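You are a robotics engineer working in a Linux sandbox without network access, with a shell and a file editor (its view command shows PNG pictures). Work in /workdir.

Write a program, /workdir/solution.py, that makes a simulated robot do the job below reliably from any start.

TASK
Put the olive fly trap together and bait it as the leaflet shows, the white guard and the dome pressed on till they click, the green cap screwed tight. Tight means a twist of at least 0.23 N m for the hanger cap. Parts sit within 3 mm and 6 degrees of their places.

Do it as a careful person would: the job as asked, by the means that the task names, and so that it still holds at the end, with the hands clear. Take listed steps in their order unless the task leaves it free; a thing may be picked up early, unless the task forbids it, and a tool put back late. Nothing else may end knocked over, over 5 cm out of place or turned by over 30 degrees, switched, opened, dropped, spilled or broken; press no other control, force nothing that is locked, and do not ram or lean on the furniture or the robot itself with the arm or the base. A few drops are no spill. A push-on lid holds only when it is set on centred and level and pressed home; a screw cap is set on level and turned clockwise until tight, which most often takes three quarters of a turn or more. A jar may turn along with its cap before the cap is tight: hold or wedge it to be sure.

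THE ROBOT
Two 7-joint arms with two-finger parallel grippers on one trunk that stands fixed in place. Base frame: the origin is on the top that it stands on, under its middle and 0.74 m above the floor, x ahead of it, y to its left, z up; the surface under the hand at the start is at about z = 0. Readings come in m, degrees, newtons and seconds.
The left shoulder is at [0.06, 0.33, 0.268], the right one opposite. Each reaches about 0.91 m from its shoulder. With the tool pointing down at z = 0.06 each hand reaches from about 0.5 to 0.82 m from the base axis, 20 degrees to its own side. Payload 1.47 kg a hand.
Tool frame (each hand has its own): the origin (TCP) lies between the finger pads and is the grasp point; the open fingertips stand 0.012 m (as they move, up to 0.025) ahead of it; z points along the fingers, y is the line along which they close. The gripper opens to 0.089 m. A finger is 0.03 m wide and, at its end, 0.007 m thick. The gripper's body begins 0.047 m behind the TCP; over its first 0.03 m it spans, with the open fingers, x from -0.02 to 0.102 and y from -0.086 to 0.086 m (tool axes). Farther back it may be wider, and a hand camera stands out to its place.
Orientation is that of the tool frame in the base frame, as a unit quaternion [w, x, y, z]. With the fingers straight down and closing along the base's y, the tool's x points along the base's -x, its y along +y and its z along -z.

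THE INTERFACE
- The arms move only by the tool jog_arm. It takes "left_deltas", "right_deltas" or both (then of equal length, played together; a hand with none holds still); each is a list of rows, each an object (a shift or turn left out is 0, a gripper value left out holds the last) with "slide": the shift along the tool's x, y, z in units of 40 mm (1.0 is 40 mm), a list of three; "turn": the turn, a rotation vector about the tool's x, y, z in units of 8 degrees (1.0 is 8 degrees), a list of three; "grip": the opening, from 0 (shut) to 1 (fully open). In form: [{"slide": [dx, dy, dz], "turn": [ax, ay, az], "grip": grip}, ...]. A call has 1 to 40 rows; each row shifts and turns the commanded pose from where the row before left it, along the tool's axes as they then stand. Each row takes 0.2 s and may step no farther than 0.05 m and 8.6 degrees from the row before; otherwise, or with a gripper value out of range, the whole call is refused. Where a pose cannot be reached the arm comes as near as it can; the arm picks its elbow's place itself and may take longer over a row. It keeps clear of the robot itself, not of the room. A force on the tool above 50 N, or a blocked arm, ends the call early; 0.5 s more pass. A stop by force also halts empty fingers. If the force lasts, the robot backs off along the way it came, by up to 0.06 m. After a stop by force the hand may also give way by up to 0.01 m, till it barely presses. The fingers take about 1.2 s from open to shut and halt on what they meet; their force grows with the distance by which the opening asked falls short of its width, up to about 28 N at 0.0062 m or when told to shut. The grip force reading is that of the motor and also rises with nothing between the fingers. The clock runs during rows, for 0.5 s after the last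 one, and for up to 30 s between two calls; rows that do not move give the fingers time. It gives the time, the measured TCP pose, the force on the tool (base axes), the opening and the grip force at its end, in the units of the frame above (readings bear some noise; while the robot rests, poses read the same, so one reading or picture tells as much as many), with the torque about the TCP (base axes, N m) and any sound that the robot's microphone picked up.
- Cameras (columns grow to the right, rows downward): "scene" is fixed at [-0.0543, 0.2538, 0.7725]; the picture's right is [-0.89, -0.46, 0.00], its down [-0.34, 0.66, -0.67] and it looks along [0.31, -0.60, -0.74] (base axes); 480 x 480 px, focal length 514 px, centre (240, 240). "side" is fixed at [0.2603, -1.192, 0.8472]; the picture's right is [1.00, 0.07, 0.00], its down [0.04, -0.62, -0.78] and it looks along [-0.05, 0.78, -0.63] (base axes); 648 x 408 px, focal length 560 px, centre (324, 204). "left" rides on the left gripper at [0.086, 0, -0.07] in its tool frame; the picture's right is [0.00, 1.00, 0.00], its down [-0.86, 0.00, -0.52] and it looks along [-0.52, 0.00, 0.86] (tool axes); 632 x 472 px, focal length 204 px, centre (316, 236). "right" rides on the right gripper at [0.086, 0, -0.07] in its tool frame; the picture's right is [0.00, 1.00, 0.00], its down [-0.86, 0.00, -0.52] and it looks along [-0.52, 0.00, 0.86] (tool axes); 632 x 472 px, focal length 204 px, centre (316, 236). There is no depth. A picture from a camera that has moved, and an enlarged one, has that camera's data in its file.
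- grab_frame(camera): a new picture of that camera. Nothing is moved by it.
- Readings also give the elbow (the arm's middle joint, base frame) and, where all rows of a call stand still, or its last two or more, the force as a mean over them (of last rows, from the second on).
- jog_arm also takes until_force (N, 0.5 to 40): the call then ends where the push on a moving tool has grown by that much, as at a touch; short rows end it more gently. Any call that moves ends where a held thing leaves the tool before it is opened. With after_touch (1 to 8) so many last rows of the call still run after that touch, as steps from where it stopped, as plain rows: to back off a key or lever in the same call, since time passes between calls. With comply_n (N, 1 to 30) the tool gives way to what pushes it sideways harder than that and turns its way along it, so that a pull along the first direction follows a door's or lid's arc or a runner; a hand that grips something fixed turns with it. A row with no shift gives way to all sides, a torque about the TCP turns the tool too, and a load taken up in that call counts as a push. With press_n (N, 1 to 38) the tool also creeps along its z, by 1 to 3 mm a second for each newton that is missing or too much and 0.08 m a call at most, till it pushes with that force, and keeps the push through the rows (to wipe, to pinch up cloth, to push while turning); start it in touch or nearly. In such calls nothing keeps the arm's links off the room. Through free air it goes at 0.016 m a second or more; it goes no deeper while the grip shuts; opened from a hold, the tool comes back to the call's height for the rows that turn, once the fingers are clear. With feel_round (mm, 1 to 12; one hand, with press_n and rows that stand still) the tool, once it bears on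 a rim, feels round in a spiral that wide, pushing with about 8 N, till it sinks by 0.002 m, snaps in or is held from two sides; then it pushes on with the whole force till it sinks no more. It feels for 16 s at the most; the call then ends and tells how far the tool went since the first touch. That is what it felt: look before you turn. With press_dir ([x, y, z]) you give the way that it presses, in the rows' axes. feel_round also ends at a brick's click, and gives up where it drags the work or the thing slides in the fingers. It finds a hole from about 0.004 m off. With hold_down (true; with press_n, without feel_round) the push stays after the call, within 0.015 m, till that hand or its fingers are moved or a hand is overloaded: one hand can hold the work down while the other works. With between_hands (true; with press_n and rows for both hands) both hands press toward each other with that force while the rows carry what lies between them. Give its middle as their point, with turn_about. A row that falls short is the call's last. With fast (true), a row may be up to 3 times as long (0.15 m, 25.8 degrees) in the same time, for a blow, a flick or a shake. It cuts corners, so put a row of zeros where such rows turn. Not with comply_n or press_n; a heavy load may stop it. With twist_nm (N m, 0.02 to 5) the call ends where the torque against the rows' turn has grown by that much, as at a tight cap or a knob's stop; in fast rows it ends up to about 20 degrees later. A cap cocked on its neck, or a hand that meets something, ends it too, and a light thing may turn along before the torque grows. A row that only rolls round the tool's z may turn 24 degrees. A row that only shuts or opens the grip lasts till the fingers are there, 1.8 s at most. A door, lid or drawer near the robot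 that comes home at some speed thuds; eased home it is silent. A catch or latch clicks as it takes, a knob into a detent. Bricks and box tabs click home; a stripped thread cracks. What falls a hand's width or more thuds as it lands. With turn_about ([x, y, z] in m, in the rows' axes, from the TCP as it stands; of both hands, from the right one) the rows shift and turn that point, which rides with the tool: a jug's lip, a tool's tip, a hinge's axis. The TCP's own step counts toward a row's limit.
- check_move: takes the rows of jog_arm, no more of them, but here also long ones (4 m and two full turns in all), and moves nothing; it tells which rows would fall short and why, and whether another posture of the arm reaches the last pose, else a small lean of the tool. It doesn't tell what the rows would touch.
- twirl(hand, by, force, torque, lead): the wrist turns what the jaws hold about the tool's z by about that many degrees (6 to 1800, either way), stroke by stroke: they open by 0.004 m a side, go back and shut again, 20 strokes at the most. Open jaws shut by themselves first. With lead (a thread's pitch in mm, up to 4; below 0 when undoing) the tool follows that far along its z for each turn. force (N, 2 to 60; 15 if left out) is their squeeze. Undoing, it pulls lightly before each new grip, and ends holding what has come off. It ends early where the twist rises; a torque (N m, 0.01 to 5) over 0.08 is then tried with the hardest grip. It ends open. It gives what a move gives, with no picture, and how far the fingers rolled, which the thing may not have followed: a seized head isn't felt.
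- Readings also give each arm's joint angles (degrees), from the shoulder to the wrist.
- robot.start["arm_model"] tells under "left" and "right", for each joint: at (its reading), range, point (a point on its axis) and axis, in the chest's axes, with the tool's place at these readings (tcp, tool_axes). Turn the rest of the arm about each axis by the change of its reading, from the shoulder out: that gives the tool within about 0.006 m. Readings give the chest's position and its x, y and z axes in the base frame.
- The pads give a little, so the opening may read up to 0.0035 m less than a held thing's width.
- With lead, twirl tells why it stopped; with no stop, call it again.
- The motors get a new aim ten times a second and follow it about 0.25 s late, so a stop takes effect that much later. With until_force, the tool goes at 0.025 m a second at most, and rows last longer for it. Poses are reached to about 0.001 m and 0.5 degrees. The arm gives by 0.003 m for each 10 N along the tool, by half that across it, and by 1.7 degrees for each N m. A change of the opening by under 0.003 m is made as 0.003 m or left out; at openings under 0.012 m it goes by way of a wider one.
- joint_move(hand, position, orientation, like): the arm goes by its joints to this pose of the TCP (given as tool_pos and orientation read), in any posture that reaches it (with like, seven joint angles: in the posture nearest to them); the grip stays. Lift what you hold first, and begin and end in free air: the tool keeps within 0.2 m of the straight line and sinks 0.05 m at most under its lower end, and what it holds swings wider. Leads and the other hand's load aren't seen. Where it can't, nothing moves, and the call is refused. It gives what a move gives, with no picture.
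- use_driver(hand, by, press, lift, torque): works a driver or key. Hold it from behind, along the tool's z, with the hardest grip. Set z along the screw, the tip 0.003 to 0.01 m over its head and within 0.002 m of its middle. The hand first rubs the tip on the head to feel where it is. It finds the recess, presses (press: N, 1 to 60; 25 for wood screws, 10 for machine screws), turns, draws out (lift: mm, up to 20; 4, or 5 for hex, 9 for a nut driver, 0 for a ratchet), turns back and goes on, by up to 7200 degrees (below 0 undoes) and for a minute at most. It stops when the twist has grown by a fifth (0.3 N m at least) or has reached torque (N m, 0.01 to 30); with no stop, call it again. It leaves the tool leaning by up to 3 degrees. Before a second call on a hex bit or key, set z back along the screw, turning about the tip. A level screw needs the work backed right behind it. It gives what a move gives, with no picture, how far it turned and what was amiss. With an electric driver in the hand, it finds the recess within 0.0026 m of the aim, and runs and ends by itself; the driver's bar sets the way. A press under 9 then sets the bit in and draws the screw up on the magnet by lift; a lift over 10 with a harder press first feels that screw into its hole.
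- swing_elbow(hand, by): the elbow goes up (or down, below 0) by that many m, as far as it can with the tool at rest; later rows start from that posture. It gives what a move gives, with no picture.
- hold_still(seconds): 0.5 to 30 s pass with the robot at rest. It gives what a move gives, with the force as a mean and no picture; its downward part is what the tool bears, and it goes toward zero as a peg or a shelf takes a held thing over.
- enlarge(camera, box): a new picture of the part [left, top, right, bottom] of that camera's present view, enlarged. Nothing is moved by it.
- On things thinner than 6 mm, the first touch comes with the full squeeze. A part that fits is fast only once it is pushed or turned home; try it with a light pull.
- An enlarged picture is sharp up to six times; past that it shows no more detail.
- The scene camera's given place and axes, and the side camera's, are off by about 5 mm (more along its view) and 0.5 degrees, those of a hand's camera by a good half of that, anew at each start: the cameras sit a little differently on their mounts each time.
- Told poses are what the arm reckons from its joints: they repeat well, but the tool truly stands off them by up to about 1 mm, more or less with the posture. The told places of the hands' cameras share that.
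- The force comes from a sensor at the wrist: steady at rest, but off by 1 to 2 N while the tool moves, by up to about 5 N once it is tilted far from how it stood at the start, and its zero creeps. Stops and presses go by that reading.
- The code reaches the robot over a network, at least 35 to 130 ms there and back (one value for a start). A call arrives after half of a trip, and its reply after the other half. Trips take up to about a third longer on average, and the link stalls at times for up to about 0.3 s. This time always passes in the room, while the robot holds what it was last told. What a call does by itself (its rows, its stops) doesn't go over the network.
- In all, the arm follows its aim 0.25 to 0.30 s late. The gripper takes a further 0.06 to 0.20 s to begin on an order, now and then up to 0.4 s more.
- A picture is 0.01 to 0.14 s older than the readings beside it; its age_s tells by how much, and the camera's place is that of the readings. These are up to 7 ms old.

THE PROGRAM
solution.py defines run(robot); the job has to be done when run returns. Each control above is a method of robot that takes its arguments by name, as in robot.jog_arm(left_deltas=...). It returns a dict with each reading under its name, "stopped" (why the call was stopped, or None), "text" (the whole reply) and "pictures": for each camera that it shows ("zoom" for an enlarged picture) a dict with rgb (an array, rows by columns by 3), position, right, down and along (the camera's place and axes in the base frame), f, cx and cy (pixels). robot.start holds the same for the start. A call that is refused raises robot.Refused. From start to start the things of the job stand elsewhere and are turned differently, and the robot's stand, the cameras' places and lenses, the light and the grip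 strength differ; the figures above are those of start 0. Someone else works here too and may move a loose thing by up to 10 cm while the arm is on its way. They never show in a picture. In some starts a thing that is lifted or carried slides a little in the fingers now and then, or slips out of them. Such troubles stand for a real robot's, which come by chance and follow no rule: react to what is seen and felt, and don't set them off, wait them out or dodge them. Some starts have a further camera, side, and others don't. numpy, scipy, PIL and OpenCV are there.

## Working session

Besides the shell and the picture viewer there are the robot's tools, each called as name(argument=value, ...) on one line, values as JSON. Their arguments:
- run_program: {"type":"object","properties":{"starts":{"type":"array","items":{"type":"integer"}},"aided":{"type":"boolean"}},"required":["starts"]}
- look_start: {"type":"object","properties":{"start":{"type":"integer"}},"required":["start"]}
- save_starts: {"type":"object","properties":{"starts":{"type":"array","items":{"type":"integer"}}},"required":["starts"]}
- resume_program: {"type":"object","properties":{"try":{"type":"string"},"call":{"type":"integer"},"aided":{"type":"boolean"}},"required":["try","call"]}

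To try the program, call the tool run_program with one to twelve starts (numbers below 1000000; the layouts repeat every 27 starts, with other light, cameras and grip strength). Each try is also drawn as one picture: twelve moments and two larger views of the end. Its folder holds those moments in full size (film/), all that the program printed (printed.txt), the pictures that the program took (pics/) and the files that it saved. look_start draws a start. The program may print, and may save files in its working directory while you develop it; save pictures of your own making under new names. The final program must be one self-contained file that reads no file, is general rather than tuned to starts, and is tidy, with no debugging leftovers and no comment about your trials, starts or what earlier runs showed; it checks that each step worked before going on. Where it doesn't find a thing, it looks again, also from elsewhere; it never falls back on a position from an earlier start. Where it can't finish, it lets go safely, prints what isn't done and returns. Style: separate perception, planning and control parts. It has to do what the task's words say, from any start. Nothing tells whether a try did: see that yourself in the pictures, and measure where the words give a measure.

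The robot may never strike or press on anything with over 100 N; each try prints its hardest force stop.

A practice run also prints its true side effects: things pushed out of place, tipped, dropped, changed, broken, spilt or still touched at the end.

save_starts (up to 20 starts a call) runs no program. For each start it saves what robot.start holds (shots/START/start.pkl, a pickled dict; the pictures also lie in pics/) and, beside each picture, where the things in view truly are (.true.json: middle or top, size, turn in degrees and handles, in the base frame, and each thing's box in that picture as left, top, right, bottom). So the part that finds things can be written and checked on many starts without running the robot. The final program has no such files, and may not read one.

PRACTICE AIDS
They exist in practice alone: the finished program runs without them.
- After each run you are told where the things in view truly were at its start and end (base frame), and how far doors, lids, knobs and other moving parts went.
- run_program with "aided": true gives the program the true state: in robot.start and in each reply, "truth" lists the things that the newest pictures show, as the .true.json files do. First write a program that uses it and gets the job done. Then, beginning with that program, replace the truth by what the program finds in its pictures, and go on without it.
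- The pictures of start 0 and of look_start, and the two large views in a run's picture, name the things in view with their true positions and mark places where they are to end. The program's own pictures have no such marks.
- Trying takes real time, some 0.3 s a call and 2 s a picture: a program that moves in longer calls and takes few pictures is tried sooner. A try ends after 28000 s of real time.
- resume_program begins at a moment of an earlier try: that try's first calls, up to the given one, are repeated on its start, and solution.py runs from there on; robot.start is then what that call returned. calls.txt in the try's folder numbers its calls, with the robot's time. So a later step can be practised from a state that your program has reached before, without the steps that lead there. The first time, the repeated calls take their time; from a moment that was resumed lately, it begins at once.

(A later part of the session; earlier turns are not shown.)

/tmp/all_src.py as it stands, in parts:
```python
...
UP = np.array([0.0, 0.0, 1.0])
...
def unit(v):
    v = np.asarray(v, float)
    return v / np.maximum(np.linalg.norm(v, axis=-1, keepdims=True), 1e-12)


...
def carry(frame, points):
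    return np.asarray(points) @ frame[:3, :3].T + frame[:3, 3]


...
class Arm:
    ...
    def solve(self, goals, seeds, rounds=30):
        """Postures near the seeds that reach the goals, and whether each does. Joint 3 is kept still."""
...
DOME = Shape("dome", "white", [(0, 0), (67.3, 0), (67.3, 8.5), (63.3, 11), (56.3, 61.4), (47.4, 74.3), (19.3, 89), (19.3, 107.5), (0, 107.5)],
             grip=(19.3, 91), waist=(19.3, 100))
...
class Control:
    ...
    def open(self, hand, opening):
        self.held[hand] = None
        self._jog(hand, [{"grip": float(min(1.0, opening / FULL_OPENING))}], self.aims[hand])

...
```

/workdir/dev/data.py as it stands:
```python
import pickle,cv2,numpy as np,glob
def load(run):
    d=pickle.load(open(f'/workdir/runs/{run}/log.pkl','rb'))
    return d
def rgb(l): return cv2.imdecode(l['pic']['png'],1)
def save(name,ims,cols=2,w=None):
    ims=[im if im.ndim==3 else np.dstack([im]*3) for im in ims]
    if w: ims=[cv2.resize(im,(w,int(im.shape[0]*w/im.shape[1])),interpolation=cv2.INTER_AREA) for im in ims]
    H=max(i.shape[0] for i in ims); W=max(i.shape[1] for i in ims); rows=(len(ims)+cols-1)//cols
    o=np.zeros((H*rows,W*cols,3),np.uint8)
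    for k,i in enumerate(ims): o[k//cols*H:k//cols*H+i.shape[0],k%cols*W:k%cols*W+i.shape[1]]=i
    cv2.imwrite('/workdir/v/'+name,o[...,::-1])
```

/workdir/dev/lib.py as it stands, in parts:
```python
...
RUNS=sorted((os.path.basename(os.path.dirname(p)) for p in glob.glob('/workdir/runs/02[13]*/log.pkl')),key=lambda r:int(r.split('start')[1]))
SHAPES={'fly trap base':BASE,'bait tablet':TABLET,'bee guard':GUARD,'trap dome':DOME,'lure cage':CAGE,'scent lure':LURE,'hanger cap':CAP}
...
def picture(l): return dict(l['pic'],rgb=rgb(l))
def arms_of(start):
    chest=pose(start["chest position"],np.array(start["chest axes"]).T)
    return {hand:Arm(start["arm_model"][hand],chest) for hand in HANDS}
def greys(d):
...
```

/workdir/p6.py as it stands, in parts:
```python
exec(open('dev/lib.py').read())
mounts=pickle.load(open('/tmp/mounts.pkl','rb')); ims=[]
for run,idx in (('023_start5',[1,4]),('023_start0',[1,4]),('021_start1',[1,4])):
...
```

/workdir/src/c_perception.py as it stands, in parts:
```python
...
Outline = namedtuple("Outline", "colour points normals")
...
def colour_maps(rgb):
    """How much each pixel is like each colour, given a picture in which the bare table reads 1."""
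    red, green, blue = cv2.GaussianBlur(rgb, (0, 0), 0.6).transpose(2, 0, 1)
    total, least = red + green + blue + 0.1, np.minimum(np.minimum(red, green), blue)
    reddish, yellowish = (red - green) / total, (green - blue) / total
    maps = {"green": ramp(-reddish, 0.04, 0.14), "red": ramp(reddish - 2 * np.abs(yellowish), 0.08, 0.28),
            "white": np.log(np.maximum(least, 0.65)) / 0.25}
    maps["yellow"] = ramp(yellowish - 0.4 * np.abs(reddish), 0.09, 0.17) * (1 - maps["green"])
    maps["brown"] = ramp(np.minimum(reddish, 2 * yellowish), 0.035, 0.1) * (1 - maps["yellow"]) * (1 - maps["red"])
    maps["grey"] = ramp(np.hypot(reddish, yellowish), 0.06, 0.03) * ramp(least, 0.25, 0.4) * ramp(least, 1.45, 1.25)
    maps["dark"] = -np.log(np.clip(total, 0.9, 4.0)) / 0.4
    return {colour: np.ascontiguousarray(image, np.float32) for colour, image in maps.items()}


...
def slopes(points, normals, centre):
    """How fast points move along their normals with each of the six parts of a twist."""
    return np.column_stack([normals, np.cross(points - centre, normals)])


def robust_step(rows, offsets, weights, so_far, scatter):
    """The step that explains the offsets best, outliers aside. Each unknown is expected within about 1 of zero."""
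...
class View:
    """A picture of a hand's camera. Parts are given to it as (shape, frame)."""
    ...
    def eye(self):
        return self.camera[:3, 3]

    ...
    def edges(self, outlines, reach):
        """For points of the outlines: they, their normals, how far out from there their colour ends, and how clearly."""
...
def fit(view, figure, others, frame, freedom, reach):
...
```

View /workdir/v/a.png

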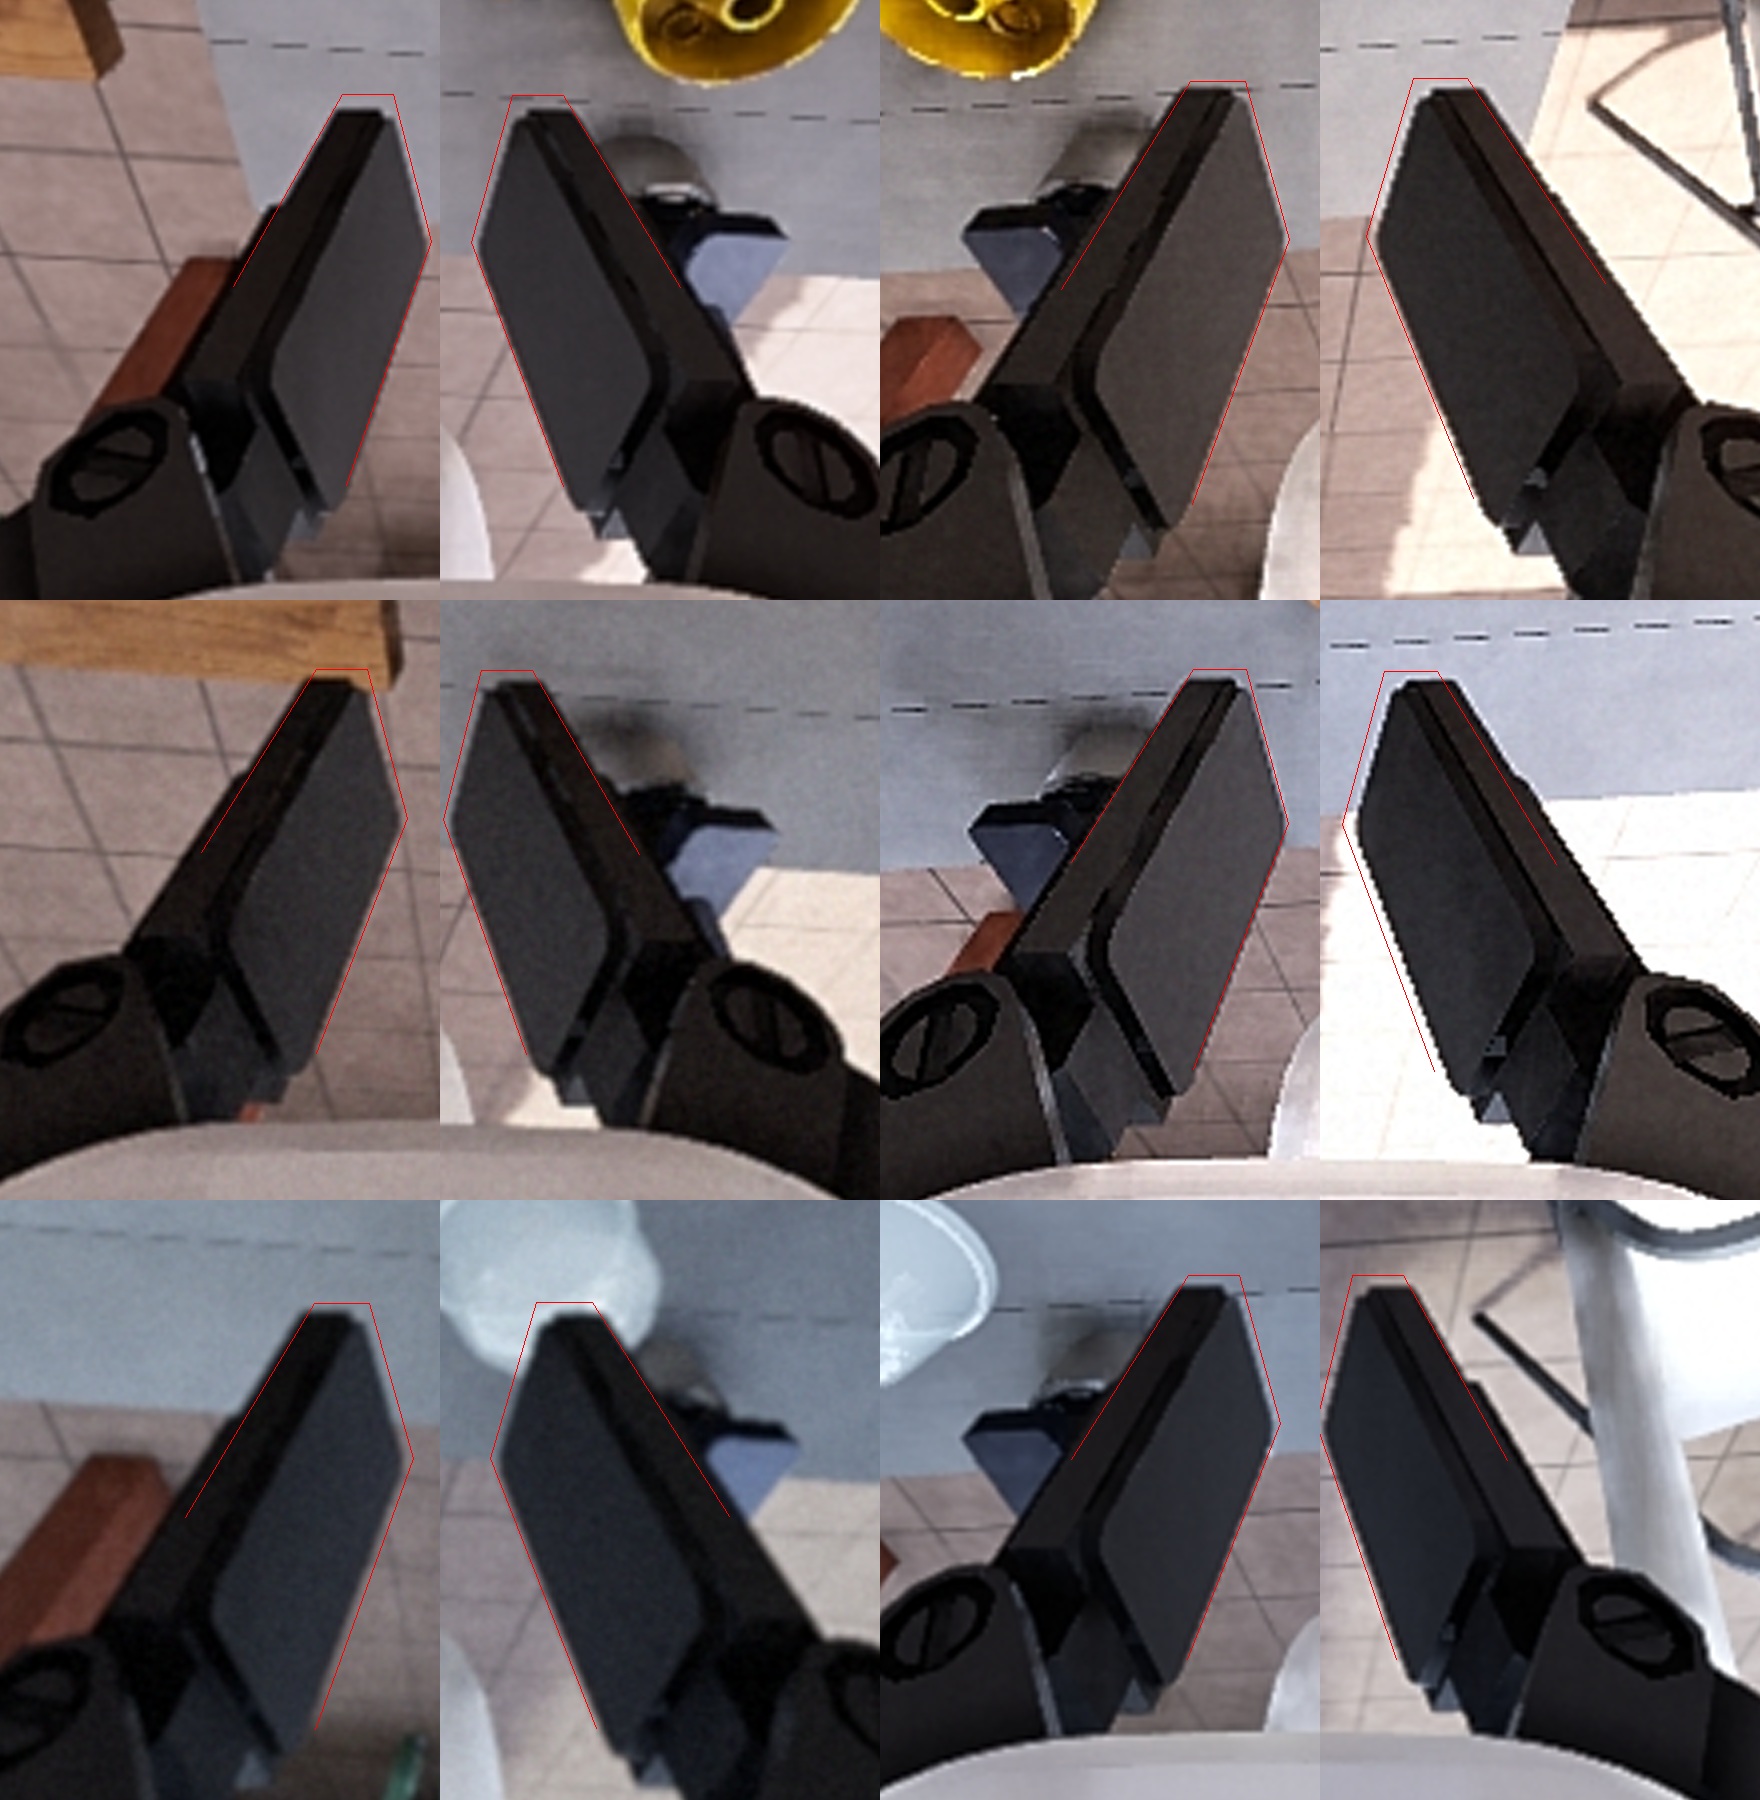

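```bash
cd /workdir; python - <<'E'
s=open('src/c_perception.py').read()
s=s.replace('''maps["shade"] = np.log(total)''','''maps["dark"] = -np.log(np.clip(total, 0.9, 4.0)) / 0.4''')
open('src/c_perception.py','w').write(s)
E
cat > p7.py <<'E'
exec(open('dev/lib.py').read())
mounts=pickle.load(open('/tmp/mounts.pkl','rb'))
SIG=np.array([.0016,.0016,.004]+[np.radians(.17)]*3)
# segments: (a,b) in mm, right finger side=+1; sense: outward
SEG=np.array([[(14.5,51.3,1),(14.5,51.3,10)],[(14.5,50.3,11),(14.5,46.3,11)],[(11.5,44.4,11),(-11.5,44.4,11)],[(-14.5,44.4,8),(-14.5,44.4,-24)]])/1000
def outline(v,T,SEG):
    P=[];N=[];K=[]
    for s in(-1,1):
        for k,(a,b) in enumerate(SEG*[1,s,1]):
            n=max(int(np.linalg.norm(b-a)/0.001),8); p=carry(T,np.linspace(a,b,n)); nn=unit(np.cross(p[-1]-p[0],p-v.eye))
            nn*=np.sign(nn@(p.mean(0)-carry(T,[0,s*.047,-0.005])))[:,None]
            P.append(p);N.append(nn);K.append(np.column_stack([np.full(n,k),np.linspace(0,1,n),np.full(n,s)]))
    return Outline('dark',np.vstack(P),np.vstack(N)),np.vstack(K)
V={}
for run in RUNS:
    d=load(run); arms=arms_of(d['start']); g=greys(d)
    for l in d['log']:
        if l['tag']=='survey' and (run,l['hand']) in mounts and run!='023_start10':
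            v=View(picture(l),g[l['hand']],np.zeros((0,4))); v.maps={'dark':v.maps['dark']}
            V.setdefault((run,l['hand']),[]).append((v,l['tools'][l['hand']]))
for span in(0.004,0.002,0.002,0.002):
    A=[];O=[];W=[]
    for key,vs in V.items():
        for v,T in vs:
            v.mount=mounts[key]; o,K=outline(v,T,SEG); p,n,off,w=v.edges([o],span)
            B=np.zeros((len(p),len(SEG),2,3)); ln=n@T[:3,:3]*np.column_stack([K[:,2]*0+1,K[:,2],K[:,2]*0+1]); a=np.arange(len(p)); k=K[:,0].astype(int)
            B[a,k,0]=ln*(1-K[:,1:2]); B[a,k,1]=ln*K[:,1:2]; A.append(B.reshape(len(p),-1)); O.append(off); W.append(w)
    A=np.vstack(A);O=np.concatenate(O);W=np.concatenate(W); x=np.zeros(A.shape[1])
    for wd in(.002,.001,.0007):
        t=W/(1+((O-A@x)/wd)**2)**2; x=np.linalg.solve((A.T*t)@A+20*np.eye(len(x)),A.T@(t*O))
    SEG=SEG+x.reshape(SEG.shape); print(np.median(np.abs(O-A@x))*1000)
print((SEG*1000).round(2).tolist())
out={}
for key,vs in V.items():
    m=np.zeros(6)
    for span in(0.008,0.005,0.003,0.002,0.002):
        R=[];O=[];W=[]
        for v,T in vs:
            v.mount=m*SIG; C=v.camera; o,K=outline(v,T,SEG); p,n,off,w=v.edges([o],span); sl=slopes(p,n,C[:3,3])
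            R.append(-np.hstack([sl[:,:3]@C[:3,:3],sl[:,3:]@C[:3,:3]])*SIG);O.append(off);W.append(w)
        m=m+robust_step(np.vstack(R),np.concatenate(O),np.concatenate(W),m,span/10)
    out[key]=m*SIG; print(key,((m*SIG-mounts[key])*np.r_[[1000]*3,[57.3]*3]).round(2))
pickle.dump(out,open('/tmp/fmounts.pkl','wb'))
E
python p7.py
cat > p8.py <<'E'
exec(open('dev/lib.py').read())
items=pickle.load(open('/tmp/items.pkl','rb')); BY={s.name:s for s in SHAPES.values()}
M={n:pickle.load(open(f'/tmp/{n}.pkl','rb')) for n in sys.argv[1:]}
E={}
for key,its in items.items():
    if not all(key in m for m in M.values()): continue
    for p,g,r,parts,others,tag in its:
        v=View(dict(p,rgb=cv2.imdecode(p['png'],1)),g,r); P=[(BY[a],f) for a,f in parts]; O=[(BY[a],f) for a,f in others]
        F=P[0][1]; fig=[(s,np.linalg.inv(F)@f) for s,f in P]
        if F[2,2]<.5: continue
        name=P[0][0].name if tag=='watch' else 'trap domed' if any(s is DOME for s,_ in P) else 'trap open'
        for n,m in M.items():
            v.mount=m[key]; G=fit(v,fig,O,F,np.eye(6)[:2]*.005,0.004)
            rt=unit(p['right']*[1,1,0]); e=(G-F)[:3,3]*1000
            E.setdefault(name,{}).setdefault(n,[]).append((e@np.cross(UP,rt),e@rt))
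for name,e in E.items():
    for n,x in e.items():
        x=np.array(x); print(f'{name:12s} {n:8s} n={len(x):3d} mean',x.mean(0).round(2),'sd',x.std(0).round(2),'max',np.abs(x).max(0).round(2))
E
python p8.py mounts fmounts
```

```text
0.25653208126353366
0.24348832372061424
0.24392328982625516
0.24340020819556749
[[[15.0, 51.96, 1.0], [14.94, 51.88, 10.0]], [[14.56, 50.3, 11.09], [14.49, 46.3, 11.02]], [[11.5, 44.65, 10.94], [-11.5, 44.67, 10.93]], [[-14.45, 44.65, 8.0], [-14.49, 44.64, -24.0]]]
('023_start0', 'left') [ 0.1  -0.2   0.38 -0.1  -0.03  0.06]
('023_start0', 'right') [-0.61 -0.14 -0.3  -0.06  0.08 -0.02]
('021_start1', 'left') [-0.56  0.19  1.29 -0.01  0.18 -0.22]
('021_start1', 'right') [ 0.04 -0.55  0.46 -0.14 -0.08 -0.03]
('021_start2', 'left') [ 0.47 -0.25 -0.8  -0.08 -0.08 -0.02]
('021_start2', 'right') [-0.31 -0.28  0.33 -0.16  0.02  0.06]
('023_start3', 'left') [ 0.47 -1.   -0.27 -0.34 -0.23 -0.09]
('023_start3', 'right') [ 0.67 -0.61  0.37 -0.31 -0.17  0.12]
('023_start4', 'left') [ 0.81 -0.28 -0.56 -0.27 -0.39  0.1 ]
('023_start4', 'right') [-0.18  0.1  -0.1   0.05  0.12  0.11]
('023_start5', 'left') [-0.17 -0.99 -0.28 -0.27  0.01  0.04]
('023_start5', 'right') [ 0.36 -0.1  -0.01 -0.05 -0.31 -0.18]
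('021_start6', 'left') [ 0.39 -0.43  0.12 -0.22 -0.04 -0.09]
('021_start6', 'right') [-0.01 -0.21 -0.46  0.12  0.04  0.07]
('023_start7', 'left') [ 0.79 -0.24 -0.17 -0.27 -0.23  0.03]
('023_start7', 'right') [-1.17  0.72 -0.72  0.12  0.24 -0.12]
('023_start8', 'left') [-0.39  0.1   0.22 -0.04  0.1   0.06]
('023_start8', 'right') [ 0.21  0.18  0.29 -0.09 -0.09  0.17]
('023_start11', 'left') [ 0.93 -0.06 -0.08 -0.17 -0.24 -0.23]
('023_start11', 'right') [-0.12  0.18  0.87 -0.05  0.23 -0.01]
('023_start12', 'left') [-0.17  0.41  0.09  0.05  0.07 -0.15]
('023_start12', 'right') [-0.65 -0.13  0.03 -0.07  0.26 -0.05]
('023_start13', 'right') [ 0.24 -0.26  0.09 -0.07 -0.13  0.03]
('023_start29', 'left') [ 0.28 -0.53  0.1  -0.28  0.06 -0.09]
('023_start29', 'right') [-0.33 -0.09  0.4  -0.08  0.12  0.21]
tablet       mounts   n= 80 mean [ 0.04 -0.04] sd [0.56 0.42] max [2.1  1.49]
tablet       fmounts  n= 80 mean [-0.1   0.02] sd [0.71 0.48] max [3.13 1.45]
trap open    mounts   n=157 mean [-0.04  0.05] sd [0.43 0.49] max [1.17 3.63]
trap open    fmounts  n=157 mean [-0.24  0.04] sd [0.52 0.57] max [1.89 4.5 ]
dome         mounts   n= 32 mean [-0.26 -0.02] sd [0.44 0.28] max [1.04 0.62]
dome         fmounts  n= 32 mean [-0.59 -0.05] sd [0.55 0.39] max [1.63 0.73]
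trap domed   mounts   n= 87 mean [0.08 0.04] sd [0.27 0.36] max [0.68 1.04]
trap domed   fmounts  n= 87 mean [-0.24 -0.  ] sd [0.35 0.51] max [1.15 1.45]
hanger cap   mounts   n= 38 mean [0.11 0.05] sd [0.49 0.41] max [1.49 0.91]
hanger cap   fmounts  n= 38 mean [0.03 0.03] sd [0.59 0.58] max [1.6  1.09]
bee guard    mounts   n= 34 mean [-0.08 -0.03] sd [0.45 0.29] max [1.39 0.64]
bee guard    fmounts  n= 34 mean [-0.26  0.02] sd [0.57 0.44] max [1.96 0.9 ]
lure cage    mounts   n= 30 mean [-0.21 -0.05] sd [0.71 0.37] max [2.63 0.74]
lure cage    fmounts  n= 30 mean [-0.47 -0.04] sd [0.84 0.4 ] max [3.12 0.78]
scent lure   mounts   n= 28 mean [-0.06 -0.06] sd [0.62 0.32] max [2.53 0.88]
scent lure   fmounts  n= 28 mean [-0.14 -0.04] sd [0.7  0.42] max [2.67 0.82]
```

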